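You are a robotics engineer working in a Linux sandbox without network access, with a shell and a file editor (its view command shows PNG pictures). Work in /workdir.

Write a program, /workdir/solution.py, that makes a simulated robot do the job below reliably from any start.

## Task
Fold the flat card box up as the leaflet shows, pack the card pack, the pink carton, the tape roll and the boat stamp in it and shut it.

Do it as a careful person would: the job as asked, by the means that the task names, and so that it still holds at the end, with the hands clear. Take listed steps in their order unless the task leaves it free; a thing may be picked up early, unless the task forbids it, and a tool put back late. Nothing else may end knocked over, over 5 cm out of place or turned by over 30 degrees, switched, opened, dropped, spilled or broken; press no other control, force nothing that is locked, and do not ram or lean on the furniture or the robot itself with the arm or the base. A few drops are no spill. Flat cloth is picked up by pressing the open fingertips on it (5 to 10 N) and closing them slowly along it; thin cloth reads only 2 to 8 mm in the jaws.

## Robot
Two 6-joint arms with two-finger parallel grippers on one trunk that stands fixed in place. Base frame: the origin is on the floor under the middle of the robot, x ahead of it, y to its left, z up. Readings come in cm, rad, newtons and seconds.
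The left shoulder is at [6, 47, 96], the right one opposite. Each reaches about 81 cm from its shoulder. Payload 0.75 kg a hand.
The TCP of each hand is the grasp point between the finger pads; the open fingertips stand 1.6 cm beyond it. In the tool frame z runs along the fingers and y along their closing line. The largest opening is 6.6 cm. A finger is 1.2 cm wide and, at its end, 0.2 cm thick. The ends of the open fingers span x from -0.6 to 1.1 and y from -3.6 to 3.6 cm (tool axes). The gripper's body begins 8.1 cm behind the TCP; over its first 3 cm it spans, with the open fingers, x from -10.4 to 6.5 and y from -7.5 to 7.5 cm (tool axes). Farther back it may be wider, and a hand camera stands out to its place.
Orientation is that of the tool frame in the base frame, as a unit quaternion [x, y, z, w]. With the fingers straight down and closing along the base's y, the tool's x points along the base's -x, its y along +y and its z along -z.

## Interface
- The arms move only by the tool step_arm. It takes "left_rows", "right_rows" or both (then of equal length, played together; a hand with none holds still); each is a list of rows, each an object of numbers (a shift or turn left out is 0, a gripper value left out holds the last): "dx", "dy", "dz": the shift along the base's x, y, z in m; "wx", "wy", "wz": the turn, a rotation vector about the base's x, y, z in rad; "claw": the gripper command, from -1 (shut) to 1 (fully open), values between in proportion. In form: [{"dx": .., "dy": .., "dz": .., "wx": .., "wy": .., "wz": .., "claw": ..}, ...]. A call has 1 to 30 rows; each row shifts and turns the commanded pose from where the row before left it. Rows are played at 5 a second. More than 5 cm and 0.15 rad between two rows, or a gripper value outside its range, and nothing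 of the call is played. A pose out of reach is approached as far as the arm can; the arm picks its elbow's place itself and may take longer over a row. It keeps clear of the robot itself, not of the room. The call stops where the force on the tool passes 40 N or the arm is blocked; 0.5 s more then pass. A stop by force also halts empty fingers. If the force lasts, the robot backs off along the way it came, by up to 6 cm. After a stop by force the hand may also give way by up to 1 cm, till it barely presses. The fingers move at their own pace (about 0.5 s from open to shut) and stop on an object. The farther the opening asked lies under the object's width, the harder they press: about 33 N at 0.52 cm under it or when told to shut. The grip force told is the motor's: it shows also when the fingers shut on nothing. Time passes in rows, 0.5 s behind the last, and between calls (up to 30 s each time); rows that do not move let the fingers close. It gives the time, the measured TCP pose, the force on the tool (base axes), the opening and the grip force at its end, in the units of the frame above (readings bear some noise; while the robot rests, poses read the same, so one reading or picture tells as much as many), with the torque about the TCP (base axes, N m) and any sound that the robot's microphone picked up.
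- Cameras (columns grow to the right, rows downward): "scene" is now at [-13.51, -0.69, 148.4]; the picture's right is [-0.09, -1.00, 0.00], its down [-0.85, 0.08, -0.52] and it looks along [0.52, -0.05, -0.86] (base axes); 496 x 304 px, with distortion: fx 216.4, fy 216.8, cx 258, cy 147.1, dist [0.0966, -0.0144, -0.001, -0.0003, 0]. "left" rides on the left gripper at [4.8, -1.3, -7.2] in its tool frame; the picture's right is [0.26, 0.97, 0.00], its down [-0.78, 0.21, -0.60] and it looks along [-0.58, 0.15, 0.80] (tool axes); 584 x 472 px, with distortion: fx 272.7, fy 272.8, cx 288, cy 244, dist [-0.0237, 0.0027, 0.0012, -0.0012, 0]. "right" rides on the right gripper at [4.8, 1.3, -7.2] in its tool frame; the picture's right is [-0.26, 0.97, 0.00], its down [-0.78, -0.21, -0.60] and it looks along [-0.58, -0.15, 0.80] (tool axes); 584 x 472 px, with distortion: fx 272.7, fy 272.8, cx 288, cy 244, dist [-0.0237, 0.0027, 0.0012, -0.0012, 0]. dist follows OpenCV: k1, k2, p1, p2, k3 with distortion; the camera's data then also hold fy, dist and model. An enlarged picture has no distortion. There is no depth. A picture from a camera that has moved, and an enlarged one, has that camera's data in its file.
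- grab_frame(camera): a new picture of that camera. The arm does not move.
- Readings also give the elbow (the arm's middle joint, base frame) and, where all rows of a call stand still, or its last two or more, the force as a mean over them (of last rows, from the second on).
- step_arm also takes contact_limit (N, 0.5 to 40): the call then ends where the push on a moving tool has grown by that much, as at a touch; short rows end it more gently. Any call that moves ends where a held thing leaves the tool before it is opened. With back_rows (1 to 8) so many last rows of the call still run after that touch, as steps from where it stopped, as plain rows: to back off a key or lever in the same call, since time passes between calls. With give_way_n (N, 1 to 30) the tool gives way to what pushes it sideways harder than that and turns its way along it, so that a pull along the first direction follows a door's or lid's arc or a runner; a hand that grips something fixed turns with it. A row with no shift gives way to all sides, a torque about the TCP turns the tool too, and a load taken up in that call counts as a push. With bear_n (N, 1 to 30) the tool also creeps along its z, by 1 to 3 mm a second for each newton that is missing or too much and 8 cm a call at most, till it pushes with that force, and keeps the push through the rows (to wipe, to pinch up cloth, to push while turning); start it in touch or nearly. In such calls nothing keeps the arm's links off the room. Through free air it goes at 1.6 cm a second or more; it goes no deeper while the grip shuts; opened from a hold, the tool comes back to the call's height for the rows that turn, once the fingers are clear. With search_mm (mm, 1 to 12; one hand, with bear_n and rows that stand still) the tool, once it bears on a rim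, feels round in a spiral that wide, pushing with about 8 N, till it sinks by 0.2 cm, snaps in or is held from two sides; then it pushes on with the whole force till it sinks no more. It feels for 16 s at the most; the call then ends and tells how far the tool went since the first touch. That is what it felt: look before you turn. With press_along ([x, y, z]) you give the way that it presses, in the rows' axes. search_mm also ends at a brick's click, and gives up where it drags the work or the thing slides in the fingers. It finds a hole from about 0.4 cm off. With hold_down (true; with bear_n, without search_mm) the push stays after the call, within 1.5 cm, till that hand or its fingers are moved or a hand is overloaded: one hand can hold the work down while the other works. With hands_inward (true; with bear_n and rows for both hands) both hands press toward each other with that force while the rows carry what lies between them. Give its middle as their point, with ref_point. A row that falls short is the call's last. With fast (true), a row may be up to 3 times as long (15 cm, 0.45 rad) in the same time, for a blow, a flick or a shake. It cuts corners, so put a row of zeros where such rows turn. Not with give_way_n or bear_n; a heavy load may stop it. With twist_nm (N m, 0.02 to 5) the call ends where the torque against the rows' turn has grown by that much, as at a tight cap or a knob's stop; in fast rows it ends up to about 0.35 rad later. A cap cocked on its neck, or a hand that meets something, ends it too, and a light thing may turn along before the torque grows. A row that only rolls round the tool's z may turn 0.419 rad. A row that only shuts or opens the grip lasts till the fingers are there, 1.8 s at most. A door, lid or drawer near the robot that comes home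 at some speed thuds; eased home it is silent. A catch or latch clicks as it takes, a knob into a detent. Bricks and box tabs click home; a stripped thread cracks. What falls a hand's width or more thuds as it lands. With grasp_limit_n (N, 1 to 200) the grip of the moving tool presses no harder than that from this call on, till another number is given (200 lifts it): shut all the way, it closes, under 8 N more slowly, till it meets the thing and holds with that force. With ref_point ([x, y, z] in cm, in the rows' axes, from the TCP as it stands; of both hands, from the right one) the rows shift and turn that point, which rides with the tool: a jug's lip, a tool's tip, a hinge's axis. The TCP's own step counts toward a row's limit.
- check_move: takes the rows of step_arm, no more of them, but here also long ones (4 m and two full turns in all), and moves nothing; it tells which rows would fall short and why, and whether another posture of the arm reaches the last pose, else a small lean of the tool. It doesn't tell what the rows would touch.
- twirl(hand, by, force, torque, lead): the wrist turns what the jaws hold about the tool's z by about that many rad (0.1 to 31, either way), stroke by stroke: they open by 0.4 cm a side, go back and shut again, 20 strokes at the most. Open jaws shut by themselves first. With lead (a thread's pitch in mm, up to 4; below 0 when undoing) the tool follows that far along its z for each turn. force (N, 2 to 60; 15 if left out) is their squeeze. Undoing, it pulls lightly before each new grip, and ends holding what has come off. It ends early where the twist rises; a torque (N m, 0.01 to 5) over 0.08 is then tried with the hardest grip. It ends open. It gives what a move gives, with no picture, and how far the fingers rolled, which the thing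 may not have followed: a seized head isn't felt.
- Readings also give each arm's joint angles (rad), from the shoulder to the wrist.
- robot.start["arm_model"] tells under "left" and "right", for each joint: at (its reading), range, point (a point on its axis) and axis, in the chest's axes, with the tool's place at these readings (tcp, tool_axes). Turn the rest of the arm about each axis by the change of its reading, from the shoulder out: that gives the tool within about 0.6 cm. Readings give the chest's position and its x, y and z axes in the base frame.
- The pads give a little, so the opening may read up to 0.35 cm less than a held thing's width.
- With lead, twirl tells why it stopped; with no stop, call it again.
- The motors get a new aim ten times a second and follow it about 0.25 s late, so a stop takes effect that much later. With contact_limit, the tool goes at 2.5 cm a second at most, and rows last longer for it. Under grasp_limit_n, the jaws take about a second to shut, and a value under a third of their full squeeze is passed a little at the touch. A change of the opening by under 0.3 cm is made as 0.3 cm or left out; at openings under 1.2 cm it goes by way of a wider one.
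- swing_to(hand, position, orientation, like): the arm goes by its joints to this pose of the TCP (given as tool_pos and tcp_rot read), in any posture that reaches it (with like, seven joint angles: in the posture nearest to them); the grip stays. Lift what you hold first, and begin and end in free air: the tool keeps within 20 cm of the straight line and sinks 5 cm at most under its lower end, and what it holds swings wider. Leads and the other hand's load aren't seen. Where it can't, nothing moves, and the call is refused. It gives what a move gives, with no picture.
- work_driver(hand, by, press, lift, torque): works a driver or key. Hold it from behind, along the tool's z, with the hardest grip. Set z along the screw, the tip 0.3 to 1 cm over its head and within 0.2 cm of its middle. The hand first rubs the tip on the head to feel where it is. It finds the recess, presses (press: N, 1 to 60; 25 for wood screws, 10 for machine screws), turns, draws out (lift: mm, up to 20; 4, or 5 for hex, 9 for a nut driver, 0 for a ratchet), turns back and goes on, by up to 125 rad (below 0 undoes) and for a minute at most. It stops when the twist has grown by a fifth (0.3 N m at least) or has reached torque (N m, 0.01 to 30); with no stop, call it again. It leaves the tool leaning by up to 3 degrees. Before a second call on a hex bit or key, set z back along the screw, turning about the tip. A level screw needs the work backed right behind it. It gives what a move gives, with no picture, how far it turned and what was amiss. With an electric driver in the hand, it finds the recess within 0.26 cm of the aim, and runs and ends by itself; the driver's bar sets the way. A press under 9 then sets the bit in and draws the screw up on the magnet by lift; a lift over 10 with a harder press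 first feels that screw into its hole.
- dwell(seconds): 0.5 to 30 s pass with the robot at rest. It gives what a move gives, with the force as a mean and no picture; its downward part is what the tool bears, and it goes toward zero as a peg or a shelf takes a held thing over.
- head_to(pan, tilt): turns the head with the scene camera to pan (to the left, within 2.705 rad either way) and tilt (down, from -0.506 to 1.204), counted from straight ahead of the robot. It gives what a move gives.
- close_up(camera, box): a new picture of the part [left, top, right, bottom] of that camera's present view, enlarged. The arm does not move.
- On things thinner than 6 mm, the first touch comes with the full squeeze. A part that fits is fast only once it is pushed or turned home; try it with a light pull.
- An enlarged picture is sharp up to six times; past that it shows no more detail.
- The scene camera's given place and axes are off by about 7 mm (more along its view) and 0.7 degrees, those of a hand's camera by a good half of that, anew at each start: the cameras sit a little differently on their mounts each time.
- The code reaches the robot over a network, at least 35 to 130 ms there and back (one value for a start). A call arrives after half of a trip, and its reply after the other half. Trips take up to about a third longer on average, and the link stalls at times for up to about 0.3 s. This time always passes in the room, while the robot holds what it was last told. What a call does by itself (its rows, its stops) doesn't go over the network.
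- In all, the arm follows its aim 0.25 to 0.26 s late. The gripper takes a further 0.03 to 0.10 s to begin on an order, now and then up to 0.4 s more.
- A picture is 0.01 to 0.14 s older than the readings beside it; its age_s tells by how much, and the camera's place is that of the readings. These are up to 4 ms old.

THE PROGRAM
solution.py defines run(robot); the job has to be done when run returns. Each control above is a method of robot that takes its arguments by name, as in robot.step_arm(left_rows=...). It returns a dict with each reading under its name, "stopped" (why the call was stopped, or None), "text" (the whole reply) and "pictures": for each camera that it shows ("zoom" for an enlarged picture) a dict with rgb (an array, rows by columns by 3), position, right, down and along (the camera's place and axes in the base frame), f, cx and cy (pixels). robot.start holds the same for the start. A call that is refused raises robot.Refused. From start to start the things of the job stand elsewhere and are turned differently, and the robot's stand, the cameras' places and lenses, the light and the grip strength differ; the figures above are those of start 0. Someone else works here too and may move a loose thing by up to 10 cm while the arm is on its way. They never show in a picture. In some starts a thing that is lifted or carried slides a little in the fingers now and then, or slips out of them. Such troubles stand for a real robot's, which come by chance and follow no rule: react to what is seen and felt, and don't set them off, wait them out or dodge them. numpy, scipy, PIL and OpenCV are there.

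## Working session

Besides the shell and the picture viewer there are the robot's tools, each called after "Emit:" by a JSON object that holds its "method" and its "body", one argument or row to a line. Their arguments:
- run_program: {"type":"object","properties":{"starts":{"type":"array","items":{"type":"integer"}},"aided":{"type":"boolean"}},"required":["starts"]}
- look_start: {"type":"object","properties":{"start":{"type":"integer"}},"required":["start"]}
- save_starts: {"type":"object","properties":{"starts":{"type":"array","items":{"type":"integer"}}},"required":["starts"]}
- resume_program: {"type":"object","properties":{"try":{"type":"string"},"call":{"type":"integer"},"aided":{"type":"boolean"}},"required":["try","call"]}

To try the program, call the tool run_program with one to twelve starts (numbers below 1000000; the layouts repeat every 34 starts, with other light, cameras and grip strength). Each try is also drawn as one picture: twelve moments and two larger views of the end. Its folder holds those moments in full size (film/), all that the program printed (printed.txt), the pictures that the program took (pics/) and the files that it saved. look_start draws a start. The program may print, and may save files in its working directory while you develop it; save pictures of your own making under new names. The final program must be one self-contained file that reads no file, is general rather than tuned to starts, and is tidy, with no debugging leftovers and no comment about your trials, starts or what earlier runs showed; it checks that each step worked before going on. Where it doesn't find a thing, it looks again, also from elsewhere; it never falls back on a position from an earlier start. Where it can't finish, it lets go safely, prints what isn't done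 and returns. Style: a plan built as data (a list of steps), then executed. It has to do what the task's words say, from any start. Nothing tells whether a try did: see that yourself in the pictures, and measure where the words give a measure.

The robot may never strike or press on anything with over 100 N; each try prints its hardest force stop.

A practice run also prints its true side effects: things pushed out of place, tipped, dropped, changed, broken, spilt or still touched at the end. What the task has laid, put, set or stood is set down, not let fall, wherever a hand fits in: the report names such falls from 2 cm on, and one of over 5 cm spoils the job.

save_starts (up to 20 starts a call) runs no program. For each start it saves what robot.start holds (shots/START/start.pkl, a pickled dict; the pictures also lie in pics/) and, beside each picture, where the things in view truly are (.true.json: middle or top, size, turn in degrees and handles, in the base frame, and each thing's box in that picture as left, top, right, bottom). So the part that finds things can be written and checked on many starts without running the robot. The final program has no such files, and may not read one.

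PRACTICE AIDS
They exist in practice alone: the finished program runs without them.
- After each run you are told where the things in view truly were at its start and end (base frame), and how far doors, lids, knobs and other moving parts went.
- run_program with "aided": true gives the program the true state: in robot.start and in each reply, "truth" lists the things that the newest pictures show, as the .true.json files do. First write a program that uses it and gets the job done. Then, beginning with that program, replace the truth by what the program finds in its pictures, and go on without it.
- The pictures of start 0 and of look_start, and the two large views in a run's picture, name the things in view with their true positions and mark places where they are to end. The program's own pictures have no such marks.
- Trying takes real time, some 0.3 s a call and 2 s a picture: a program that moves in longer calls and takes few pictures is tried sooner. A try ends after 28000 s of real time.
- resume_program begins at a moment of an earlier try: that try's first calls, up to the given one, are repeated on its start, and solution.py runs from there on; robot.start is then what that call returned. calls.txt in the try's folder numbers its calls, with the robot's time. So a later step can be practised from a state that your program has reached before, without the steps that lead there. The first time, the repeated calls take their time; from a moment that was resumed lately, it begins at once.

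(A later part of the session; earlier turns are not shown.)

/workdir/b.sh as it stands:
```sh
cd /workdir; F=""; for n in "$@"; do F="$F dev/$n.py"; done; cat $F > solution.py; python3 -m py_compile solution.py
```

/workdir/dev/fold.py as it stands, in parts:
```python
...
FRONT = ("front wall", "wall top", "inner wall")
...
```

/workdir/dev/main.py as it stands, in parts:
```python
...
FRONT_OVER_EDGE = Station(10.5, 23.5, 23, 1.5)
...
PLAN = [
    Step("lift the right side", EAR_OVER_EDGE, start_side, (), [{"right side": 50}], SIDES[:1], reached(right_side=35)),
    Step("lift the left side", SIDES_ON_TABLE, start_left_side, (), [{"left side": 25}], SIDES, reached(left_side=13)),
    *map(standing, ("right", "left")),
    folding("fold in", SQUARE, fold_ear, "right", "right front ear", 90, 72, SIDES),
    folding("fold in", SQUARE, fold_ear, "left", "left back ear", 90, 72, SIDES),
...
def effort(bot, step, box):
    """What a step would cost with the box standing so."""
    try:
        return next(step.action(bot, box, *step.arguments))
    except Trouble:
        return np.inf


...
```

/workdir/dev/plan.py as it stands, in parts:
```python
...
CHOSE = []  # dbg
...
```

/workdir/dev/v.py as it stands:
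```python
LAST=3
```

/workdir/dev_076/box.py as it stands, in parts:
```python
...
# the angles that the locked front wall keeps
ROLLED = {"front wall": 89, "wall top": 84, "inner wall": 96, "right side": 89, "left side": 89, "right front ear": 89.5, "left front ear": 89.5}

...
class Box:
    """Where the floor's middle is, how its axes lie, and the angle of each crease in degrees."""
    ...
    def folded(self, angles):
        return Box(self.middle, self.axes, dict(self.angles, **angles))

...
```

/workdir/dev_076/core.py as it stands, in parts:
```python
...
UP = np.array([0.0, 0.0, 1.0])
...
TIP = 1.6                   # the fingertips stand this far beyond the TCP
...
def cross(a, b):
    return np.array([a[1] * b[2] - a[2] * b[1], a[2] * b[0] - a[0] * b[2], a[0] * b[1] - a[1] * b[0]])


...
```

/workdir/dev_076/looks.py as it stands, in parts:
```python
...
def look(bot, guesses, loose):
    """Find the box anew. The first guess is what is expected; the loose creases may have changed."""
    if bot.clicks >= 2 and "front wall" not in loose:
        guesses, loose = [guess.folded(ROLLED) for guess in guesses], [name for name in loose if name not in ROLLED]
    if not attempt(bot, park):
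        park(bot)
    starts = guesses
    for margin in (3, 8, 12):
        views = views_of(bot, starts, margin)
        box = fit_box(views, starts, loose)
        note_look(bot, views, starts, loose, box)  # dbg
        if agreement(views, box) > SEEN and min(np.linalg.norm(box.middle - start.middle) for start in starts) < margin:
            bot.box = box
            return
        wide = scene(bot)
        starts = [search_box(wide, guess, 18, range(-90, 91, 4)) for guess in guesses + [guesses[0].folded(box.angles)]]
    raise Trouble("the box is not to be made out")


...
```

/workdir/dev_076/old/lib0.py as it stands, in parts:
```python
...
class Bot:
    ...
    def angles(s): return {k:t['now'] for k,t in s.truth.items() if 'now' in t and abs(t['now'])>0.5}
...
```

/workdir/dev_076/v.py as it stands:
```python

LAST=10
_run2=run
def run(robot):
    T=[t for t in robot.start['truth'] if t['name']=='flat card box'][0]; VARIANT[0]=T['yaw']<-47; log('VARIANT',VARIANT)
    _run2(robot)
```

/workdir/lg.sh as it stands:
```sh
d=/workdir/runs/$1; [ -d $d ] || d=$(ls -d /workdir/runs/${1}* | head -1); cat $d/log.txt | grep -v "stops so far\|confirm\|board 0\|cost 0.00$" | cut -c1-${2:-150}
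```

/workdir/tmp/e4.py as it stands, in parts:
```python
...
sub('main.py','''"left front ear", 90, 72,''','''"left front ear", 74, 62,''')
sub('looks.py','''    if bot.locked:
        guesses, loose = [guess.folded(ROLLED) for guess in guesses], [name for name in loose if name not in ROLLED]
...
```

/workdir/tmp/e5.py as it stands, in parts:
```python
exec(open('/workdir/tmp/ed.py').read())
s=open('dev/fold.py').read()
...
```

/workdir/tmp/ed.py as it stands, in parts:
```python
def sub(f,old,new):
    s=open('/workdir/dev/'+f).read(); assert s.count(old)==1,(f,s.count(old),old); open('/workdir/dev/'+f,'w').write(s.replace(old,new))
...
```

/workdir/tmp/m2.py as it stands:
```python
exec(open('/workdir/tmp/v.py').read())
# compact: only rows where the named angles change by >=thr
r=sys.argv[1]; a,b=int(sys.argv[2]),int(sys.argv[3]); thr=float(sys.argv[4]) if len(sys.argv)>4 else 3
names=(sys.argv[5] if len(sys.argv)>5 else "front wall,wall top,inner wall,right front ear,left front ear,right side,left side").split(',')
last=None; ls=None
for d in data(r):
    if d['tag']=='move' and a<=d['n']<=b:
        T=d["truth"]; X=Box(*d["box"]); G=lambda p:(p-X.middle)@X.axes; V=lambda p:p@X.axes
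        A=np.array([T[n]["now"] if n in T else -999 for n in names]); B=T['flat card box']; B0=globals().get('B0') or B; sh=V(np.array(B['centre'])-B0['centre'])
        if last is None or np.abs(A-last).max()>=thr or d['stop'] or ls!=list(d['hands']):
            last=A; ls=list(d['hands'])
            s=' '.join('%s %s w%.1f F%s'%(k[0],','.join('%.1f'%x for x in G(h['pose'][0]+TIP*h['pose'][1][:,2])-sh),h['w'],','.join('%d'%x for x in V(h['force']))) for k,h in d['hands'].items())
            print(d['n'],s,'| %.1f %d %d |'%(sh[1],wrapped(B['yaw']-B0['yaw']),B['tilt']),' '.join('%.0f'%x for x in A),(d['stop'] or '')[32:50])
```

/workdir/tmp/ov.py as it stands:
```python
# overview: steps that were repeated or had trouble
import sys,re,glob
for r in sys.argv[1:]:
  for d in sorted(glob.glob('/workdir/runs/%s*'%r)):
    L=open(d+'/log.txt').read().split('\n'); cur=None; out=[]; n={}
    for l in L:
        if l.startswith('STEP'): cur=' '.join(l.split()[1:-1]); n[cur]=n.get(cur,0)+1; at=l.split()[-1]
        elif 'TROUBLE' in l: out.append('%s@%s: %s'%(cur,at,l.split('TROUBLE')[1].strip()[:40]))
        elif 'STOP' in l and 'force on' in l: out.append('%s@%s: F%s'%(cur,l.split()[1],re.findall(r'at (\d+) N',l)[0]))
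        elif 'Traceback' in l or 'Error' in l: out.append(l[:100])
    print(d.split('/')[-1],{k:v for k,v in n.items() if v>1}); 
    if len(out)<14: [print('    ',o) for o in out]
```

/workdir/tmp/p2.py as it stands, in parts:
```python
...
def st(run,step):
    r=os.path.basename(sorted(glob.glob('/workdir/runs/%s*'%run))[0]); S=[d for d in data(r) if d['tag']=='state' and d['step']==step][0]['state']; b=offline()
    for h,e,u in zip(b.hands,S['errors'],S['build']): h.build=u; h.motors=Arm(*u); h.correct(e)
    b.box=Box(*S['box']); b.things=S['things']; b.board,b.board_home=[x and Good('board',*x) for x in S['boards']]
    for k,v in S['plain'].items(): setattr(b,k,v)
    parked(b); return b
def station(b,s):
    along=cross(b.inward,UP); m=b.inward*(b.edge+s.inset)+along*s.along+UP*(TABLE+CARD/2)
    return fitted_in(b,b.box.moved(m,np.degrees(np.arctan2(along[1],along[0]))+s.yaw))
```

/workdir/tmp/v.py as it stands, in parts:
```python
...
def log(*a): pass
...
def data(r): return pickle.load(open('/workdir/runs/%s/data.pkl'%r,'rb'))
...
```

```bash
cd /workdir; N="back wall,lid"; for s in "16 1132 1160" "3 1039 1066" "9 1088 1098"; do set -- $s; echo == $1; python3 tmp/m2.py 078_start$1 $2 $3 0 "$N" | cut -c1-100 | tail -n +5; done
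```

```text
== 16
1140 r 2.0,-7.1,3.8 w1.4 F1,0,14 | 0.0 0 0 | 22 12 
1141 l 0.4,25.2,9.2 w0.0 F-7,0,2 | 0.0 0 0 | 22 12 
1142 l -0.2,25.1,9.2 w0.0 F8,1,-4 | 0.0 0 0 | 22 12 
1143 l 0.1,25.2,9.3 w0.0 F-7,-1,2 | 0.0 0 0 | 22 12 
1144 l 1.0,20.7,5.5 w0.0 F-5,0,4 | 0.0 1 0 | 22 12 
1145 l -0.2,17.9,9.1 w0.0 F8,0,-4 | 0.0 1 0 | 22 15 
1146 l -0.0,16.1,11.0 w0.0 F-1,0,-5 | 0.0 1 0 | 22 18 
1147 l 0.2,13.8,12.4 w0.0 F0,0,-6 | 0.0 1 0 | 22 22 
1148 l 0.3,11.2,12.7 w0.0 F-5,2,2 | 0.0 1 0 | 22 26 
1149 l 0.4,9.1,12.7 w0.0 F-7,3,1 | 0.0 1 0 | 22 30 
1150 l 0.3,7.0,12.2 w0.0 F-7,3,3 | 0.0 1 0 | 22 34 
1151 l 0.2,5.7,11.5 w0.0 F-6,4,2 | -0.4 0 0 | 72 37 
1152 l 0.4,4.7,10.6 w0.0 F-7,4,3 | -1.0 0 0 | 78 39 
1153 l 0.5,3.8,10.2 w0.0 F-5,6,1 | -1.2 0 0 | 84 38 
1154 l 0.5,2.7,9.5 w0.0 F-8,6,1 | -1.3 0 0 | 91 39 
1155 l 0.5,1.9,8.6 w0.0 F-7,7,3 | -1.3 0 0 | 91 49 
1156 l -0.3,5.0,6.4 w6.6 F8,-6,-1 | -1.4 2 0 | 91 60 
1157 l -0.4,5.4,5.2 w6.6 F6,-4,-2 | -1.3 2 0 | 91 58 
1158 l -0.2,5.3,5.1 w6.6 F-1,0,3 | -1.4 2 0 | 91 57 
1159 r 2.0,-11.2,3.1 w1.4 F3,5,-6 | -1.4 2 0 | 91 57 
1160 r 2.1,-6.5,9.4 w0.0 F0,-4,-8 | -1.4 2 0 | 89 57 
== 3
1047 r 2.2,-6.5,4.0 w1.3 F2,3,14 | 0.0 0 0 | 26 2 
1048 l -0.1,25.5,8.2 w0.0 F7,1,-4 | 0.0 0 0 | 26 2 
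1049 l -0.1,20.8,4.2 w0.0 F-1,0,2 | 0.0 0 0 | 26 2 
1050 l 0.1,17.6,9.7 w0.0 F0,0,-5 | 0.0 0 0 | 26 4 
1051 l 0.2,15.7,11.3 w0.0 F0,0,-5 | 0.0 0 0 | 26 5 
1052 l -0.1,13.3,12.6 w0.0 F0,1,-5 | 0.0 0 1 | 26 6 
1053 l -0.1,11.0,12.9 w0.0 F-5,2,2 | 0.0 0 1 | 26 7 
1054 l 0.0,8.7,12.5 w0.0 F-6,3,2 | 0.0 0 1 | 26 8 
1055 l 0.1,7.2,12.1 w0.0 F-7,3,2 | 0.0 0 1 | 26 9 
1056 l 0.1,5.4,11.2 w0.0 F-5,4,3 | -0.1 0 1 | 26 10 
1057 l 0.1,3.9,10.8 w0.0 F-6,5,1 | -0.1 0 2 | 91 21 
1058 l 0.0,2.2,9.6 w0.0 F-5,6,2 | -0.1 0 1 | 91 39 
1059 l -0.1,1.2,9.0 w0.0 F-6,6,1 | -0.1 0 2 | 91 48 
1060 l -0.1,0.4,7.9 w0.0 F-8,7,2 | -0.1 0 1 | 91 60 
1061 l -0.3,4.2,6.7 w6.6 F8,-5,-1 | -0.4 2 0 | 91 61 
1062 l 0.0,4.8,5.3 w6.6 F1,0,4 | -0.4 2 0 | 91 60 
1063 l 0.4,4.8,5.2 w6.5 F-8,3,3 | -0.4 2 0 | 91 58 
1064 r 3.0,-8.5,5.2 w1.3 F0,0,0 | -0.6 2 0 | 91 56 he held thing left
1065 r 3.6,-9.9,6.8 w1.3 F4,5,-5 | -0.6 2 0 | 91 56 
1066 r 2.4,-6.9,9.8 w0.0 F1,-3,0 | -0.5 2 0 | 91 56 
== 9
1096 r 1.7,-6.8,3.9 w1.3 F2,2,14 | 0.0 0 0 | 29 -1 
1097 l 0.1,25.3,8.4 w0.0 F7,1,-4 | 0.0 0 0 | 29 -1 
1098 l -0.1,25.3,8.4 w0.0 F4,0,-6 | 0.0 0 0 | 29 -1 
```

```bash
cd /workdir; python3 tmp/ov.py 074 | grep -v "roll the front wall and lock its tabs@"; N="back wall,lid,lid flap"; for s in "0 600 622" "9 626 648"; do set -- $s; echo == $1; ./lg.sh 078_start$1 130 | grep -A7 "STEP raise" | head -9;  python3 tmp/m2.py 078_start$1 $2 $3 0 "$N" | cut -c1-100 ; done
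```

```text
074_start1 {'roll the front wall and lock its tabs': 3}
074_start11 {'fold in the left back ear': 2, 'roll the front wall and lock its tabs': 4}
     fold in the left back ear@286: F46
     fold in the left back ear@272: the left hand was stopped
074_start12 {'roll the front wall and lock its tabs': 2, 'crease the right lid wing': 2, 'pack the card pack': 2}
     pack the card pack@933: the right hand was stopped
074_start13 {}
074_start14 {'roll the front wall and lock its tabs': 4}
074_start15 {'roll the front wall and lock its tabs': 2}
074_start2 {'roll the front wall and lock its tabs': 4}
074_start4 {'roll the front wall and lock its tabs': 3}
074_start7 {'roll the front wall and lock its tabs': 2}
074_start8 {'roll the front wall and lock its tabs': 3, 'shut the lid': 3}
     shut the lid@1150: F48
     shut the lid@1101: the hands were stopped
== 0
STEP raise the back wall 589
   cost 0.20 [0.2 0.  0. ] ((20, 1), (0, 0, -1))
  TROUBLE the card isn't in the left hand's jaws
  look 620 0.68 [34.1  0.1] -18 err [-0.4  0.2] -0 bw:5 lid:-1
STEP raise the back wall 620
   cost 0.36 [0.3  0.06 0.  ] ((30, 1), (-3, 0, -1))
  look 652 0.66 [34.   0.2] -19 err [-0.4  0.1] -0 bw:32 lid:3
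STEP bend the left lid wing 652
   cost 0.35 [0.3  0.05 0.  ] ((1.7, -75, -1, 20), (-3, 0, 0, 0, 0))
600 r -0.0,-7.1,1.9 w0.8 F3,8,-5 | 0.0 0 20 | -0 -0 0 
601 r -0.1,-7.0,0.6 w0.8 F3,7,-6 | -0.4 -1 30 | -0 -0 0 
602 l -0.1,18.4,7.7 w6.6 F2,1,3 | -0.6 -1 31 | -0 3 0 
603 r -0.0,-7.1,2.5 w0.8 F-2,-9,1 | 0.4 -1 13 | -0 12 1 
604 l -0.0,16.8,10.2 w0.0 F0,1,-6 | 0.4 -1 13 | -0 10 1 
605 r -0.2,-6.4,1.5 w3.8 F-3,-8,2 | -0.3 -1 26 | -0 1 1 
606 r -0.2,-6.4,1.5 w3.8 F-3,-8,1 | -0.3 -1 26 | -0 1 1 
607 r -0.0,-6.5,2.4 w3.8 F0,2,-4 | -0.3 -1 26 | -0 1 1 
608 r 0.5,-6.9,5.2 w3.8 F0,0,-6 | -0.2 0 25 | -0 2 1 
609 r 1.4,-7.4,9.2 w3.8 F0,0,-6 | -0.2 0 25 | -0 2 1 
610 l 0.1,17.8,9.1 w3.0 F1,0,-3 | -0.9 -1 28 | -0 2 1 
611 l 0.1,17.9,9.1 w3.0 F2,0,-3 | -1.0 -1 28 | -0 2 1 
612 l 0.0,18.4,9.7 w3.0 F0,-1,-5 | -1.0 -1 28 | -0 2 1 
613 l 0.1,20.1,12.3 w3.0 F0,0,-5 | -1.0 -1 28 | -0 2 1 
614 l 0.2,22.5,15.8 w3.0 F0,-1,-5 | -1.0 -1 26 | -0 2 1 
615 l -15.2,32.2,24.7 w6.6 F4,2,0 | -1.2 0 0 | 5 2 1 
616 r 5.0,-32.1,23.7 w6.6 F5,1,1 | -1.2 0 0 | 5 -0 1 
617 r 4.8,-32.7,23.6 w6.6 F5,2,0 | -1.2 0 0 | 5 -0 1 
621 l -3.8,27.5,16.9 w6.6 F-7,-1,2 | -1.2 0 0 | 5 -0 1 
622 r 4.1,-9.1,17.1 w3.0 F-5,-7,0 | -1.2 0 0 | 5 -0 1 
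== 9
STEP raise the back wall 615
   cost 0.20 [0.2 0.  0. ] ((20, 1), (0, 0, -1))
  TROUBLE the card isn't in the left hand's jaws
  look 650 0.70 [36.5 -0.5] -14 err [ 0.3 -0.1] -0 bw:6 lid:-2
STEP raise the back wall 650
  bring [34.93  1.98] -17 cost 0.36
   carry left 0.00 2 2
  look 665 0.70 [35.3  1.4] -17 err [ 0.3 -0.1] 0 
   cost 0.36 [0.3  0.06 0.  ] ((30, 1), (-3, 0, -1))
626 r 1.5,-7.4,7.9 w3.0 F-3,-7,1 | 0.0 0 0 | 1 -1 0 
627 r 1.3,-7.5,5.5 w3.0 F1,0,3 | 0.0 0 0 | 1 -1 0 
628 r 1.3,-7.4,5.7 w3.0 F-4,-9,1 | 0.0 0 0 | 1 -1 0 
629 r 0.2,-6.5,0.8 w0.8 F0,0,3 | -0.3 1 9 | 1 -1 0 
630 r 0.3,-6.6,-0.4 w0.8 F3,9,-5 | -0.5 1 20 | 1 -0 0 
631 r 0.2,-6.3,-1.7 w0.8 F4,7,-6 | -1.0 1 31 | 1 -0 0 
632 l 0.4,19.1,5.4 w6.6 F1,0,3 | -1.0 1 31 | 1 2 0 
633 r 0.2,-6.5,0.3 w0.8 F-3,-8,2 | -0.2 1 13 | 1 12 1 
634 l 0.2,18.0,8.1 w0.0 F6,1,-4 | -0.3 1 13 | 1 10 2 
635 r 0.2,-5.4,-0.8 w3.9 F-3,-6,1 | -1.4 1 24 | 1 2 2 
636 r 0.2,-5.5,-0.8 w3.9 F-3,-6,0 | -1.4 1 24 | 1 2 2 
637 r 0.4,-5.7,-0.1 w3.9 F4,7,-4 | -1.2 1 24 | 1 2 2 
638 r 0.5,-5.5,0.9 w3.9 F0,0,-6 | -1.9 2 16 | 1 4 2 
639 r 0.7,-5.5,1.8 w3.9 F0,-1,-6 | -2.4 3 13 | 1 3 2 
640 l -1.3,20.2,2.3 w3.0 F0,0,-4 | -2.5 3 11 | 1 6 2 
641 l -1.4,20.2,2.4 w3.0 F0,0,-3 | -2.5 3 11 | 1 6 2 
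642 l -1.5,19.2,7.6 w3.0 F1,0,-5 | -1.0 5 27 | 1 3 2 
643 l -1.5,20.9,10.0 w3.0 F0,0,-5 | -1.1 5 28 | 1 2 2 
644 l -1.7,23.2,13.4 w3.0 F0,0,-5 | -1.2 5 26 | 1 2 2 
645 l -18.8,32.5,20.9 w6.6 F3,1,0 | -1.4 5 0 | 5 2 2 
646 r 2.7,-31.6,21.7 w6.6 F4,2,0 | -1.4 5 0 | 5 -0 1 
647 r 2.3,-32.2,21.6 w6.6 F5,2,1 | -1.4 5 0 | 5 -0 1 
```

```bash
cd /workdir; cat > tmp/b1.py <<'E'
exec(open('/workdir/tmp/v.py').read())
import glob,re
for r in sys.argv[1:]:
 for d in sorted(glob.glob('/workdir/runs/%s*'%r)):
  L=open(d+'/log.txt').read(); r=d.split('/')[-1]; A=[int(x) for x in re.findall(r'STEP raise the back wall (\d+)',L)]
  if not A: continue
  D=[x for x in data(r) if x['tag']=='move']; end=int(re.findall(r'STEP bend the left lid wing (\d+)',L)[0]); out=[]
  for a,b in zip(A,A[1:]+[end]):
    S=[x for x in D if a<x['n']<=b]
    k=[i for i,x in enumerate(S) if 'left' in x['hands'] and x['hands']['left']['w']>6 and i>3 and 'right' in S[i-1]['hands'] and S[i-1]['hands']['right']['w']<1.3 and S[i-1]['truth']['flat card box']['tilt']>8]
    if k:
        i=k[-1]; g=[x for x in S[i-6:i] if 'right' in x['hands'] and x['hands']['right']['w']<1.3]
        out.append('tilts %s w%.2f skew? wt%d iw%d bw%d -> left w %.2f'%([round(x['truth']['flat card box']['tilt']) for x in g],g[-1]['hands']['right']['w'],S[i]['truth']['wall top']['now'],S[i]['truth']['inner wall']['now'],S[i]['truth']['back wall']['now'],[x for x in S[i+1:] if 'left' in x['hands']][0]['hands']['left']['w']))
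  print(r,' | '.join(out))
E
python3 tmp/b1.py 074 078
```

```text
074_start1 tilts [0, 11, 21] w0.84 skew? wt80 iw100 bw0 -> left w 0.21
074_start12 tilts [0, 11, 11, 21] w0.83 skew? wt80 iw99 bw2 -> left w 0.19
074_start13 tilts [0, 10, 21] w0.85 skew? wt83 iw97 bw2 -> left w 0.19
074_start15 tilts [0, 11, 21, 21] w0.84 skew? wt82 iw98 bw4 -> left w 0.18
074_start4 tilts [1, 11, 22] w0.86 skew? wt81 iw99 bw1 -> left w 0.21
074_start7 tilts [0, 11, 21] w0.84 skew? wt82 iw98 bw3 -> left w 0.19
074_start8 tilts [1, 11, 21] w0.85 skew? wt82 iw97 bw3 -> left w 0.20
078_start0 tilts [9, 20, 30] w0.84 skew? wt85 iw95 bw0 -> left w 0.00 | tilts [0, 9, 18] w0.84 skew? wt84 iw95 bw4 -> left w 0.19
078_start16 tilts [6, 17, 17, 27, 28, 28] w0.85 skew? wt93 iw87 bw2 -> left w 0.00 | tilts [0, 7, 15] w0.85 skew? wt93 iw87 bw0 -> left w 0.29
078_start17 tilts [1, 12, 22] w0.84 skew? wt85 iw95 bw0 -> left w 0.19
078_start3 tilts [7, 18, 28] w0.84 skew? wt85 iw95 bw0 -> left w 0.19
078_start5 tilts [1, 11, 21] w0.85 skew? wt95 iw84 bw1 -> left w 0.18
078_start9 tilts [9, 20, 31] w0.85 skew? wt87 iw93 bw0 -> left w 0.00 | tilts [0, 10, 19] w0.85 skew? wt87 iw92 bw5 -> left w 0.18
```

```bash
cd /workdir; ls runs/078_start9/pics | wc -l; ls runs/078_start9/pics | grep "^0*62[89]\|^0*61[0-9]"; python3 - <<'E'
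exec(open('/workdir/tmp/v.py').read())
for r,a,b in (('078_start9',627,630),('078_start0',596,600),('078_start17',0,0)):
  for d in data(r):
    if d['tag']=='move' and a<=d['n']<=b:
        X=Box(*d['box']); h=d['hands'].get('right'); T=d['truth']
        if h: print(d['n'],(h['pose'][0]+TIP*h['pose'][1][:,2]-X.middle)@X.axes,h['pose'][1][:,1]@X.axes,h['pose'][1][:,2]@X.axes,'w',h['w'],{k:v for k,v in T['flat card box'].items() if k in('centre','yaw','tilt')},[round(T[n]['now']) for n in ('front wall','wall top','inner wall','back wall')])
E
sed -n 1,277p dev/sight.py | grep -n "^def \|^class " 
```

```text
602
611_zoom.json
611_zoom.png
612_left.json
612_left.png
613_right.json
613_right.png
618_zoom.json
618_zoom.png
619_left.json
619_left.png
627 [ 1.27 -7.52  5.52] [0.   0.98 0.19] [-0.34  0.18 -0.92] w 3.0 {'centre': [34.9, 1.5, 74.1], 'yaw': -19.0, 'tilt': 0} [89, 86, 93, 1]
628 [ 1.27 -7.45  5.66] [0.   0.98 0.19] [-0.35  0.18 -0.92] w 3.0 {'centre': [34.9, 1.5, 74.1], 'yaw': -19.0, 'tilt': 0} [89, 86, 93, 1]
629 [ 0.16 -6.82  1.92] [0.   0.98 0.19] [-0.35  0.18 -0.92] w 0.85 {'centre': [34.7, 1.2, 75.2], 'yaw': -18.0, 'tilt': 9} [90, 87, 93, 1]
630 [ 0.02 -7.1   1.87] [-0.    0.93  0.36] [-0.35  0.34 -0.87] w 0.85 {'centre': [34.5, 1.1, 76.4], 'yaw': -18.0, 'tilt': 20} [90, 87, 93, 1]
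597 [ 1.49 -7.47  7.7 ] [0.   0.98 0.18] [-0.34  0.17 -0.92] w 3.04 {'centre': [34.6, 1.6, 74.2], 'yaw': -18.0, 'tilt': 0} [89, 84, 96, 0]
598 [ 1.46 -7.49  5.74] [0.01 0.98 0.18] [-0.34  0.17 -0.93] w 3.04 {'centre': [34.6, 1.6, 74.2], 'yaw': -18.0, 'tilt': 0} [89, 84, 96, 0]
599 [-0.16 -6.79  1.8 ] [-0.    0.98  0.18] [-0.34  0.17 -0.92] w 0.84 {'centre': [34.6, 1.4, 75.2], 'yaw': -19.0, 'tilt': 9} [90, 85, 96, 0]
600 [-0.04 -7.13  1.85] [-0.    0.93  0.36] [-0.34  0.34 -0.88] w 0.84 {'centre': [34.6, 1.1, 76.5], 'yaw': -18.0, 'tilt': 20} [90, 85, 96, 0]
5:class View:
46:def pick(image, pixels):
52:def open_to(view, points):
60:def rims():
89:def crossings(places, origin, points):
100:class Edges:
165:def solve(misses, x, prior, weight, noise, rounds=3):
178:def grid(middle, half, step, height):
184:def best_place(evidence, cells, outlines, yaws, within, rim=1.5):
205:def search_box(view, box, half, turns):
219:def varied(box, x):
224:def refine(views, box, loose, reaches=(7, 5, 3, 3)):
234:def support(views, box):
244:def merit(views, box):
249:def agreement(views, box):
254:def scan(views, box, name, expected):
266:def fit_box(views, guesses, loose):
```

```bash
cd /workdir; cat tmp/t6.py; python3 - <<'E'
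exec(open('tmp/ed.py').read())
sub('looks.py','''            bot.box = box
            return
        wide''','''            bot.box = box.folded(ROLLED) if bot.clicks >= 2 and box.angles["front wall"] > 70 else box
            return
        wide''')
sub('box.py','"wall top": 84, "inner wall": 96','"wall top": 86, "inner wall": 94')
E
cat > tmp/h1.py <<'E'
exec(open('/workdir/tmp/p2.py').read())
for run in sys.argv[1:]:
    b=st(run,9); box=station(b,FRONT_OVER_EDGE).folded(dict(zip(FRONT,(1,49,1))))
    for H in ([(3, 66, 5), (20, 66, 5), (40, 57, 4), (54, 50, 2), (42, 52, 3), (30, 53, 3)],
              [(3, 66, 5), (20, 66, 5), (40, 57, 4), (56, 48, 2), (72, 40, 1), (58, 46, 2), (44, 50, 2)],
              [(3, 66, 5), (20, 66, 5), (40, 57, 4), (56, 48, 2), (72, 40, 1), (86, 32, 0), (68, 42, 1), (50, 48, 2)]):
        HOIST=H; c=effort(b,PLAN[9],box); print(run,max(H),'%.2f'%c,*CHOSE)
E
python3 tmp/h1.py 078_start0 078_start6 078_start9
```

```text
exec(open('/workdir/tmp/p2.py').read())
for r in sys.argv[1:]:
    b=st(r,8); b.box=b.box.folded({'right front ear':70,'left front ear':70}); print(r)
    for i,ang in ((8,(0,0,0)),(8,(10,15,0)),(9,(0,53,3)),(9,(15,25,2)),(10,(30,53,3)),(10,(50,50,4)),(10,(50,42,62))):
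        step=PLAN[i]; b.box=front_at(b.box,ang); parked(b)
        box,c=best_stand(b,step); effort(b,step,box); n=station(b,step.station)
        print('  ',i,ang,box.middle[:2],'%d'%box.yaw,'nom' if np.allclose(n.middle,box.middle) and abs(n.yaw-box.yaw)<1 else 'MOVED','%.2f'%c,*CHOSE)
    for v in (0,1):
      VARIANT[0]=v
      for i in (4,6):
        b=st(r,i); step=PLAN[i]; parked(b); box,c=best_stand(b,step); effort(b,step,box); n=station(b,step.station)
        print('  ',v,i,box.middle[:2],'%d'%box.yaw,'nom' if np.allclose(n.middle,box.middle) and abs(n.yaw-box.yaw)<1 else 'MOVED','%.2f'%c,*CHOSE)
078_start0 (54, 50, 2) 0.26 [0.08 0.17 0.06] ((-2, 35, 1), (-3, 0, 15, 90, 270))
078_start0 (72, 40, 1) 0.93 [0.49 0.2  0.5 ] ((-2, 25, 1), (-3, 0, 15, 135, 180))
078_start0 (86, 32, 0) inf none fits right [6, 0, 0, 0, 0, 0, 0, 6]
078_start6 (54, 50, 2) 0.31 [0.13 0.17 0.06] ((-2, 35, 1), (-3, 0, 15, 90, 270))
078_start6 (72, 40, 1) 1.27 [0.83 0.19 0.5 ] ((-2, 25, 1), (-3, 0, 15, 135, 180))
078_start6 (86, 32, 0) inf none fits right [9, 0, 0, 0, 0, 0, 0, 3]
078_start9 (54, 50, 2) 0.24 [0.07 0.17 0.06] ((-2, 35, 1), (-3, 0, 15, 90, 270))
078_start9 (72, 40, 1) 0.91 [0.45 0.36 0.33] ((-2, 25, 1), (-3, 0, 30, 90, 90))
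078_start9 (86, 32, 0) inf none fits right [6, 0, 0, 0, 0, 0, 0, 6]
```

```bash
cd /workdir; python3 - <<'E'
exec(open('/workdir/tmp/v.py').read())
import glob
for d in sorted(glob.glob('/workdir/runs/07[48]*')):
    r=d.split('/')[-1]; S=[x for x in data(r) if x['tag']=='state'][0]['state']; p=S['plain']; B=S['boards'][1]
    print(r,'edge %.1f dir %.0f'%(p['edge'],np.degrees(np.arctan2(p['inward'][1],p['inward'][0]))),'board',B[0][:2],round(B[1]),'s %.1f a %.1f'%(B[0]@p['inward']-p['edge'],B[0]@cross(p['inward'],UP)))
E
./lg.sh 078_start10 140 | head -14; ./lg.sh 074_start12 140 | grep -A12 "STEP pack the card pack" | head -24
```

```text
074_start1 edge 14.6 dir 46 board [58.75 -9.5 ] 134 s 19.4 a 48.9
074_start11 edge 14.4 dir 45 board [56.  -8.5] 138 s 19.2 a 45.6
074_start12 edge 14.8 dir 45 board [56.25 -9.75] 136 s 18.1 a 46.7
074_start13 edge 14.3 dir 45 board [56.5  -9.25] 124 s 19.1 a 46.5
074_start14 edge 14.5 dir 46 board [56.5  -6.75] 128 s 20.3 a 45.0
074_start15 edge 14.1 dir 45 board [ 57. -11.] 162 s 18.4 a 48.1
074_start2 edge 15.2 dir 44 board [57.75 -8.25] 122 s 20.2 a 46.4
074_start4 edge 14.2 dir 46 board [57.5 -8.5] 110 s 20.0 a 47.0
074_start7 edge 14.8 dir 45 board [56.  -9.5] 138 s 18.1 a 46.3
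074_start8 edge 14.3 dir 45 board [55.5  -7.75] 124 s 19.5 a 44.7
078_start0 edge 14.2 dir 46 board [56.5  -9.25] 130 s 18.8 a 46.8
078_start10 edge 19.2 dir 46 board [48.75  2.  ] 122 s 16.4 a 33.4
078_start16 edge 14.4 dir 46 board [57.25 -9.75] 152 s 18.8 a 47.7
078_start17 edge 14.5 dir 46 board [ 56.75 -10.75] 132 s 17.6 a 48.0
078_start18 edge 14.4 dir 46 board [54.75 -9.  ] 138 s 17.6 a 45.4
078_start3 edge 15.0 dir 45 board [57.   -8.75] 132 s 19.1 a 46.5
078_start30 edge 19.3 dir 46 board [48.5  2. ] 106 s 16.1 a 33.2
078_start5 edge 14.7 dir 45 board [57.75 -9.75] 152 s 19.2 a 47.7
078_start6 edge 15.0 dir 46 board [57.75 -8.75] 132 s 19.2 a 47.3
078_start9 edge 14.6 dir 45 board [55.5  -8.25] 144 s 18.8 a 45.1
   blank [28.07 26.7  74.14] -49.155860049879784 0.7757419414556352
   calib 13 13 [ 1.05 -0.7   0.26]
   calib 16 16 [-0.14 -0.26 -0.57]
   calib 16 16 [-0.06 -0.07 -0.17]
STEP lift the right side 53
  bring [32.48  5.94] -52 cost 0.02
   KEY 62 right hand out of reach, approached as f row 2 (row 2: the arm would meet the robot's body; short by 1.5 cm and 0.0 rad)
  TROUBLE the right hand was stopped
  look 78 0.71 [28.9 25.7] -50 err [-0.3  0. ] 0 rs:1 ls:2
  bring [32.48  5.94] -52 cost 0.02
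   KEY 88 right hand out of reach, approached as f row 2 (row 2: the arm would meet the robot's body; short by 0.8 cm and 0.0 rad)
  TROUBLE the right hand was stopped
  look 104 0.71 [28.9 25.7] -50 err [-0.3 -0. ] 0 rs:1 ls:2
  bring [32.48  5.94] -52 cost 0.02
STEP pack the card pack 933
   good 935 card pack 0.98 [50.9 -9.5 74.9] 315 err [0.3 0.2 0. ] -2
   options [(0.4, 'right', (90, 0, 1, 0))] 0.8649681689177697
   good 939 card pack 0.79 [50.9 -9.5 74.9] 315 err [0.3 0.1 0. ] -2
   good 939 card pack 0.71 [50.8 -9.6 74.9] 318 err [0.2 0.  0. ] 1
   STOP 945 stopped in row 6 (right hand): the held thing left the tool; the commanded pose is now the
  TROUBLE the right hand was stopped
  look 961 0.66 [35.3  1.9] -15 err [0.2 0. ] -0 wt:84(75)
STEP pack the card pack 961
   good 963 card pack 0.98 [50.7 -9.1 74.9] 318 err [0.3 0.2 0. ] 1
   options [(0.43, 'right', (90, 0, 1, 0))] 0.9694196852127774
   good 967 card pack 0.95 [50.8 -9.1 74.9] 318 err [0.4 0.2 0. ] 1
   good 967 card pack 0.75 [50.7 -9.1 74.9] 318 err [0.3 0.2 0. ] 1
   good 986 card pack 0.97 [32.   2.8 74.3] 345 err [ 0.2  0.2 -0. ] 1
   good 986 card pack 0.81 [31.9  2.8 74.3] 345 err [ 0.1  0.2 -0. ] 1
  look 991 0.66 [35.3  1.9] -15 err [0.2 0.1] -0 wt:84(75)
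STEP pack the pink carton 991
   good 993 pink carton 0.94 [ 56.9 -16.1  74.9] 309 err [0.2 0.2 0. ] 1
   options [(0.2, 'right', (0, 20, -1, 0))] 1.9402308185132568
   good 996 pink carton 0.91 [ 56.9 -16.1  74.9] 309 err [0.2 0.2 0. ] 1
   good 996 pink carton 0.15 [ 55.5 -17.6  74.9] 306 err [-1.2 -1.3  0. ] -2
```

```bash
cd /workdir; ls; ls dev; wc -l dev/*.py; cat bx.sh
```

```text
__pycache__
b.sh
bx.sh
dev
dev_074
dev_076
last.sh
lg.sh
mont.py
pics
runs
shots
solution.py
start0
tmp
vis.py
box.py
cal.py
calib.py
core.py
dbg.py
e.py
fold.py
looks.py
main.py
moves.py
old
pack.py
plan.py
r.py
room.py
sight.py
spot.py
steps.py
v.py
x.py
y.py
   102 dev/box.py
     1 dev/cal.py
   111 dev/calib.py
   282 dev/core.py
    66 dev/dbg.py
    18 dev/e.py
   273 dev/fold.py
   151 dev/looks.py
   149 dev/main.py
   158 dev/moves.py
    71 dev/pack.py
   181 dev/plan.py
     5 dev/r.py
    38 dev/room.py
   277 dev/sight.py
    87 dev/spot.py
   414 dev/steps.py
     1 dev/v.py
    78 dev/x.py
    56 dev/y.py
  2519 total
cd /workdir; ./b.sh core box sight calib room pack spot plan fold moves looks steps main dbg "$@"
```

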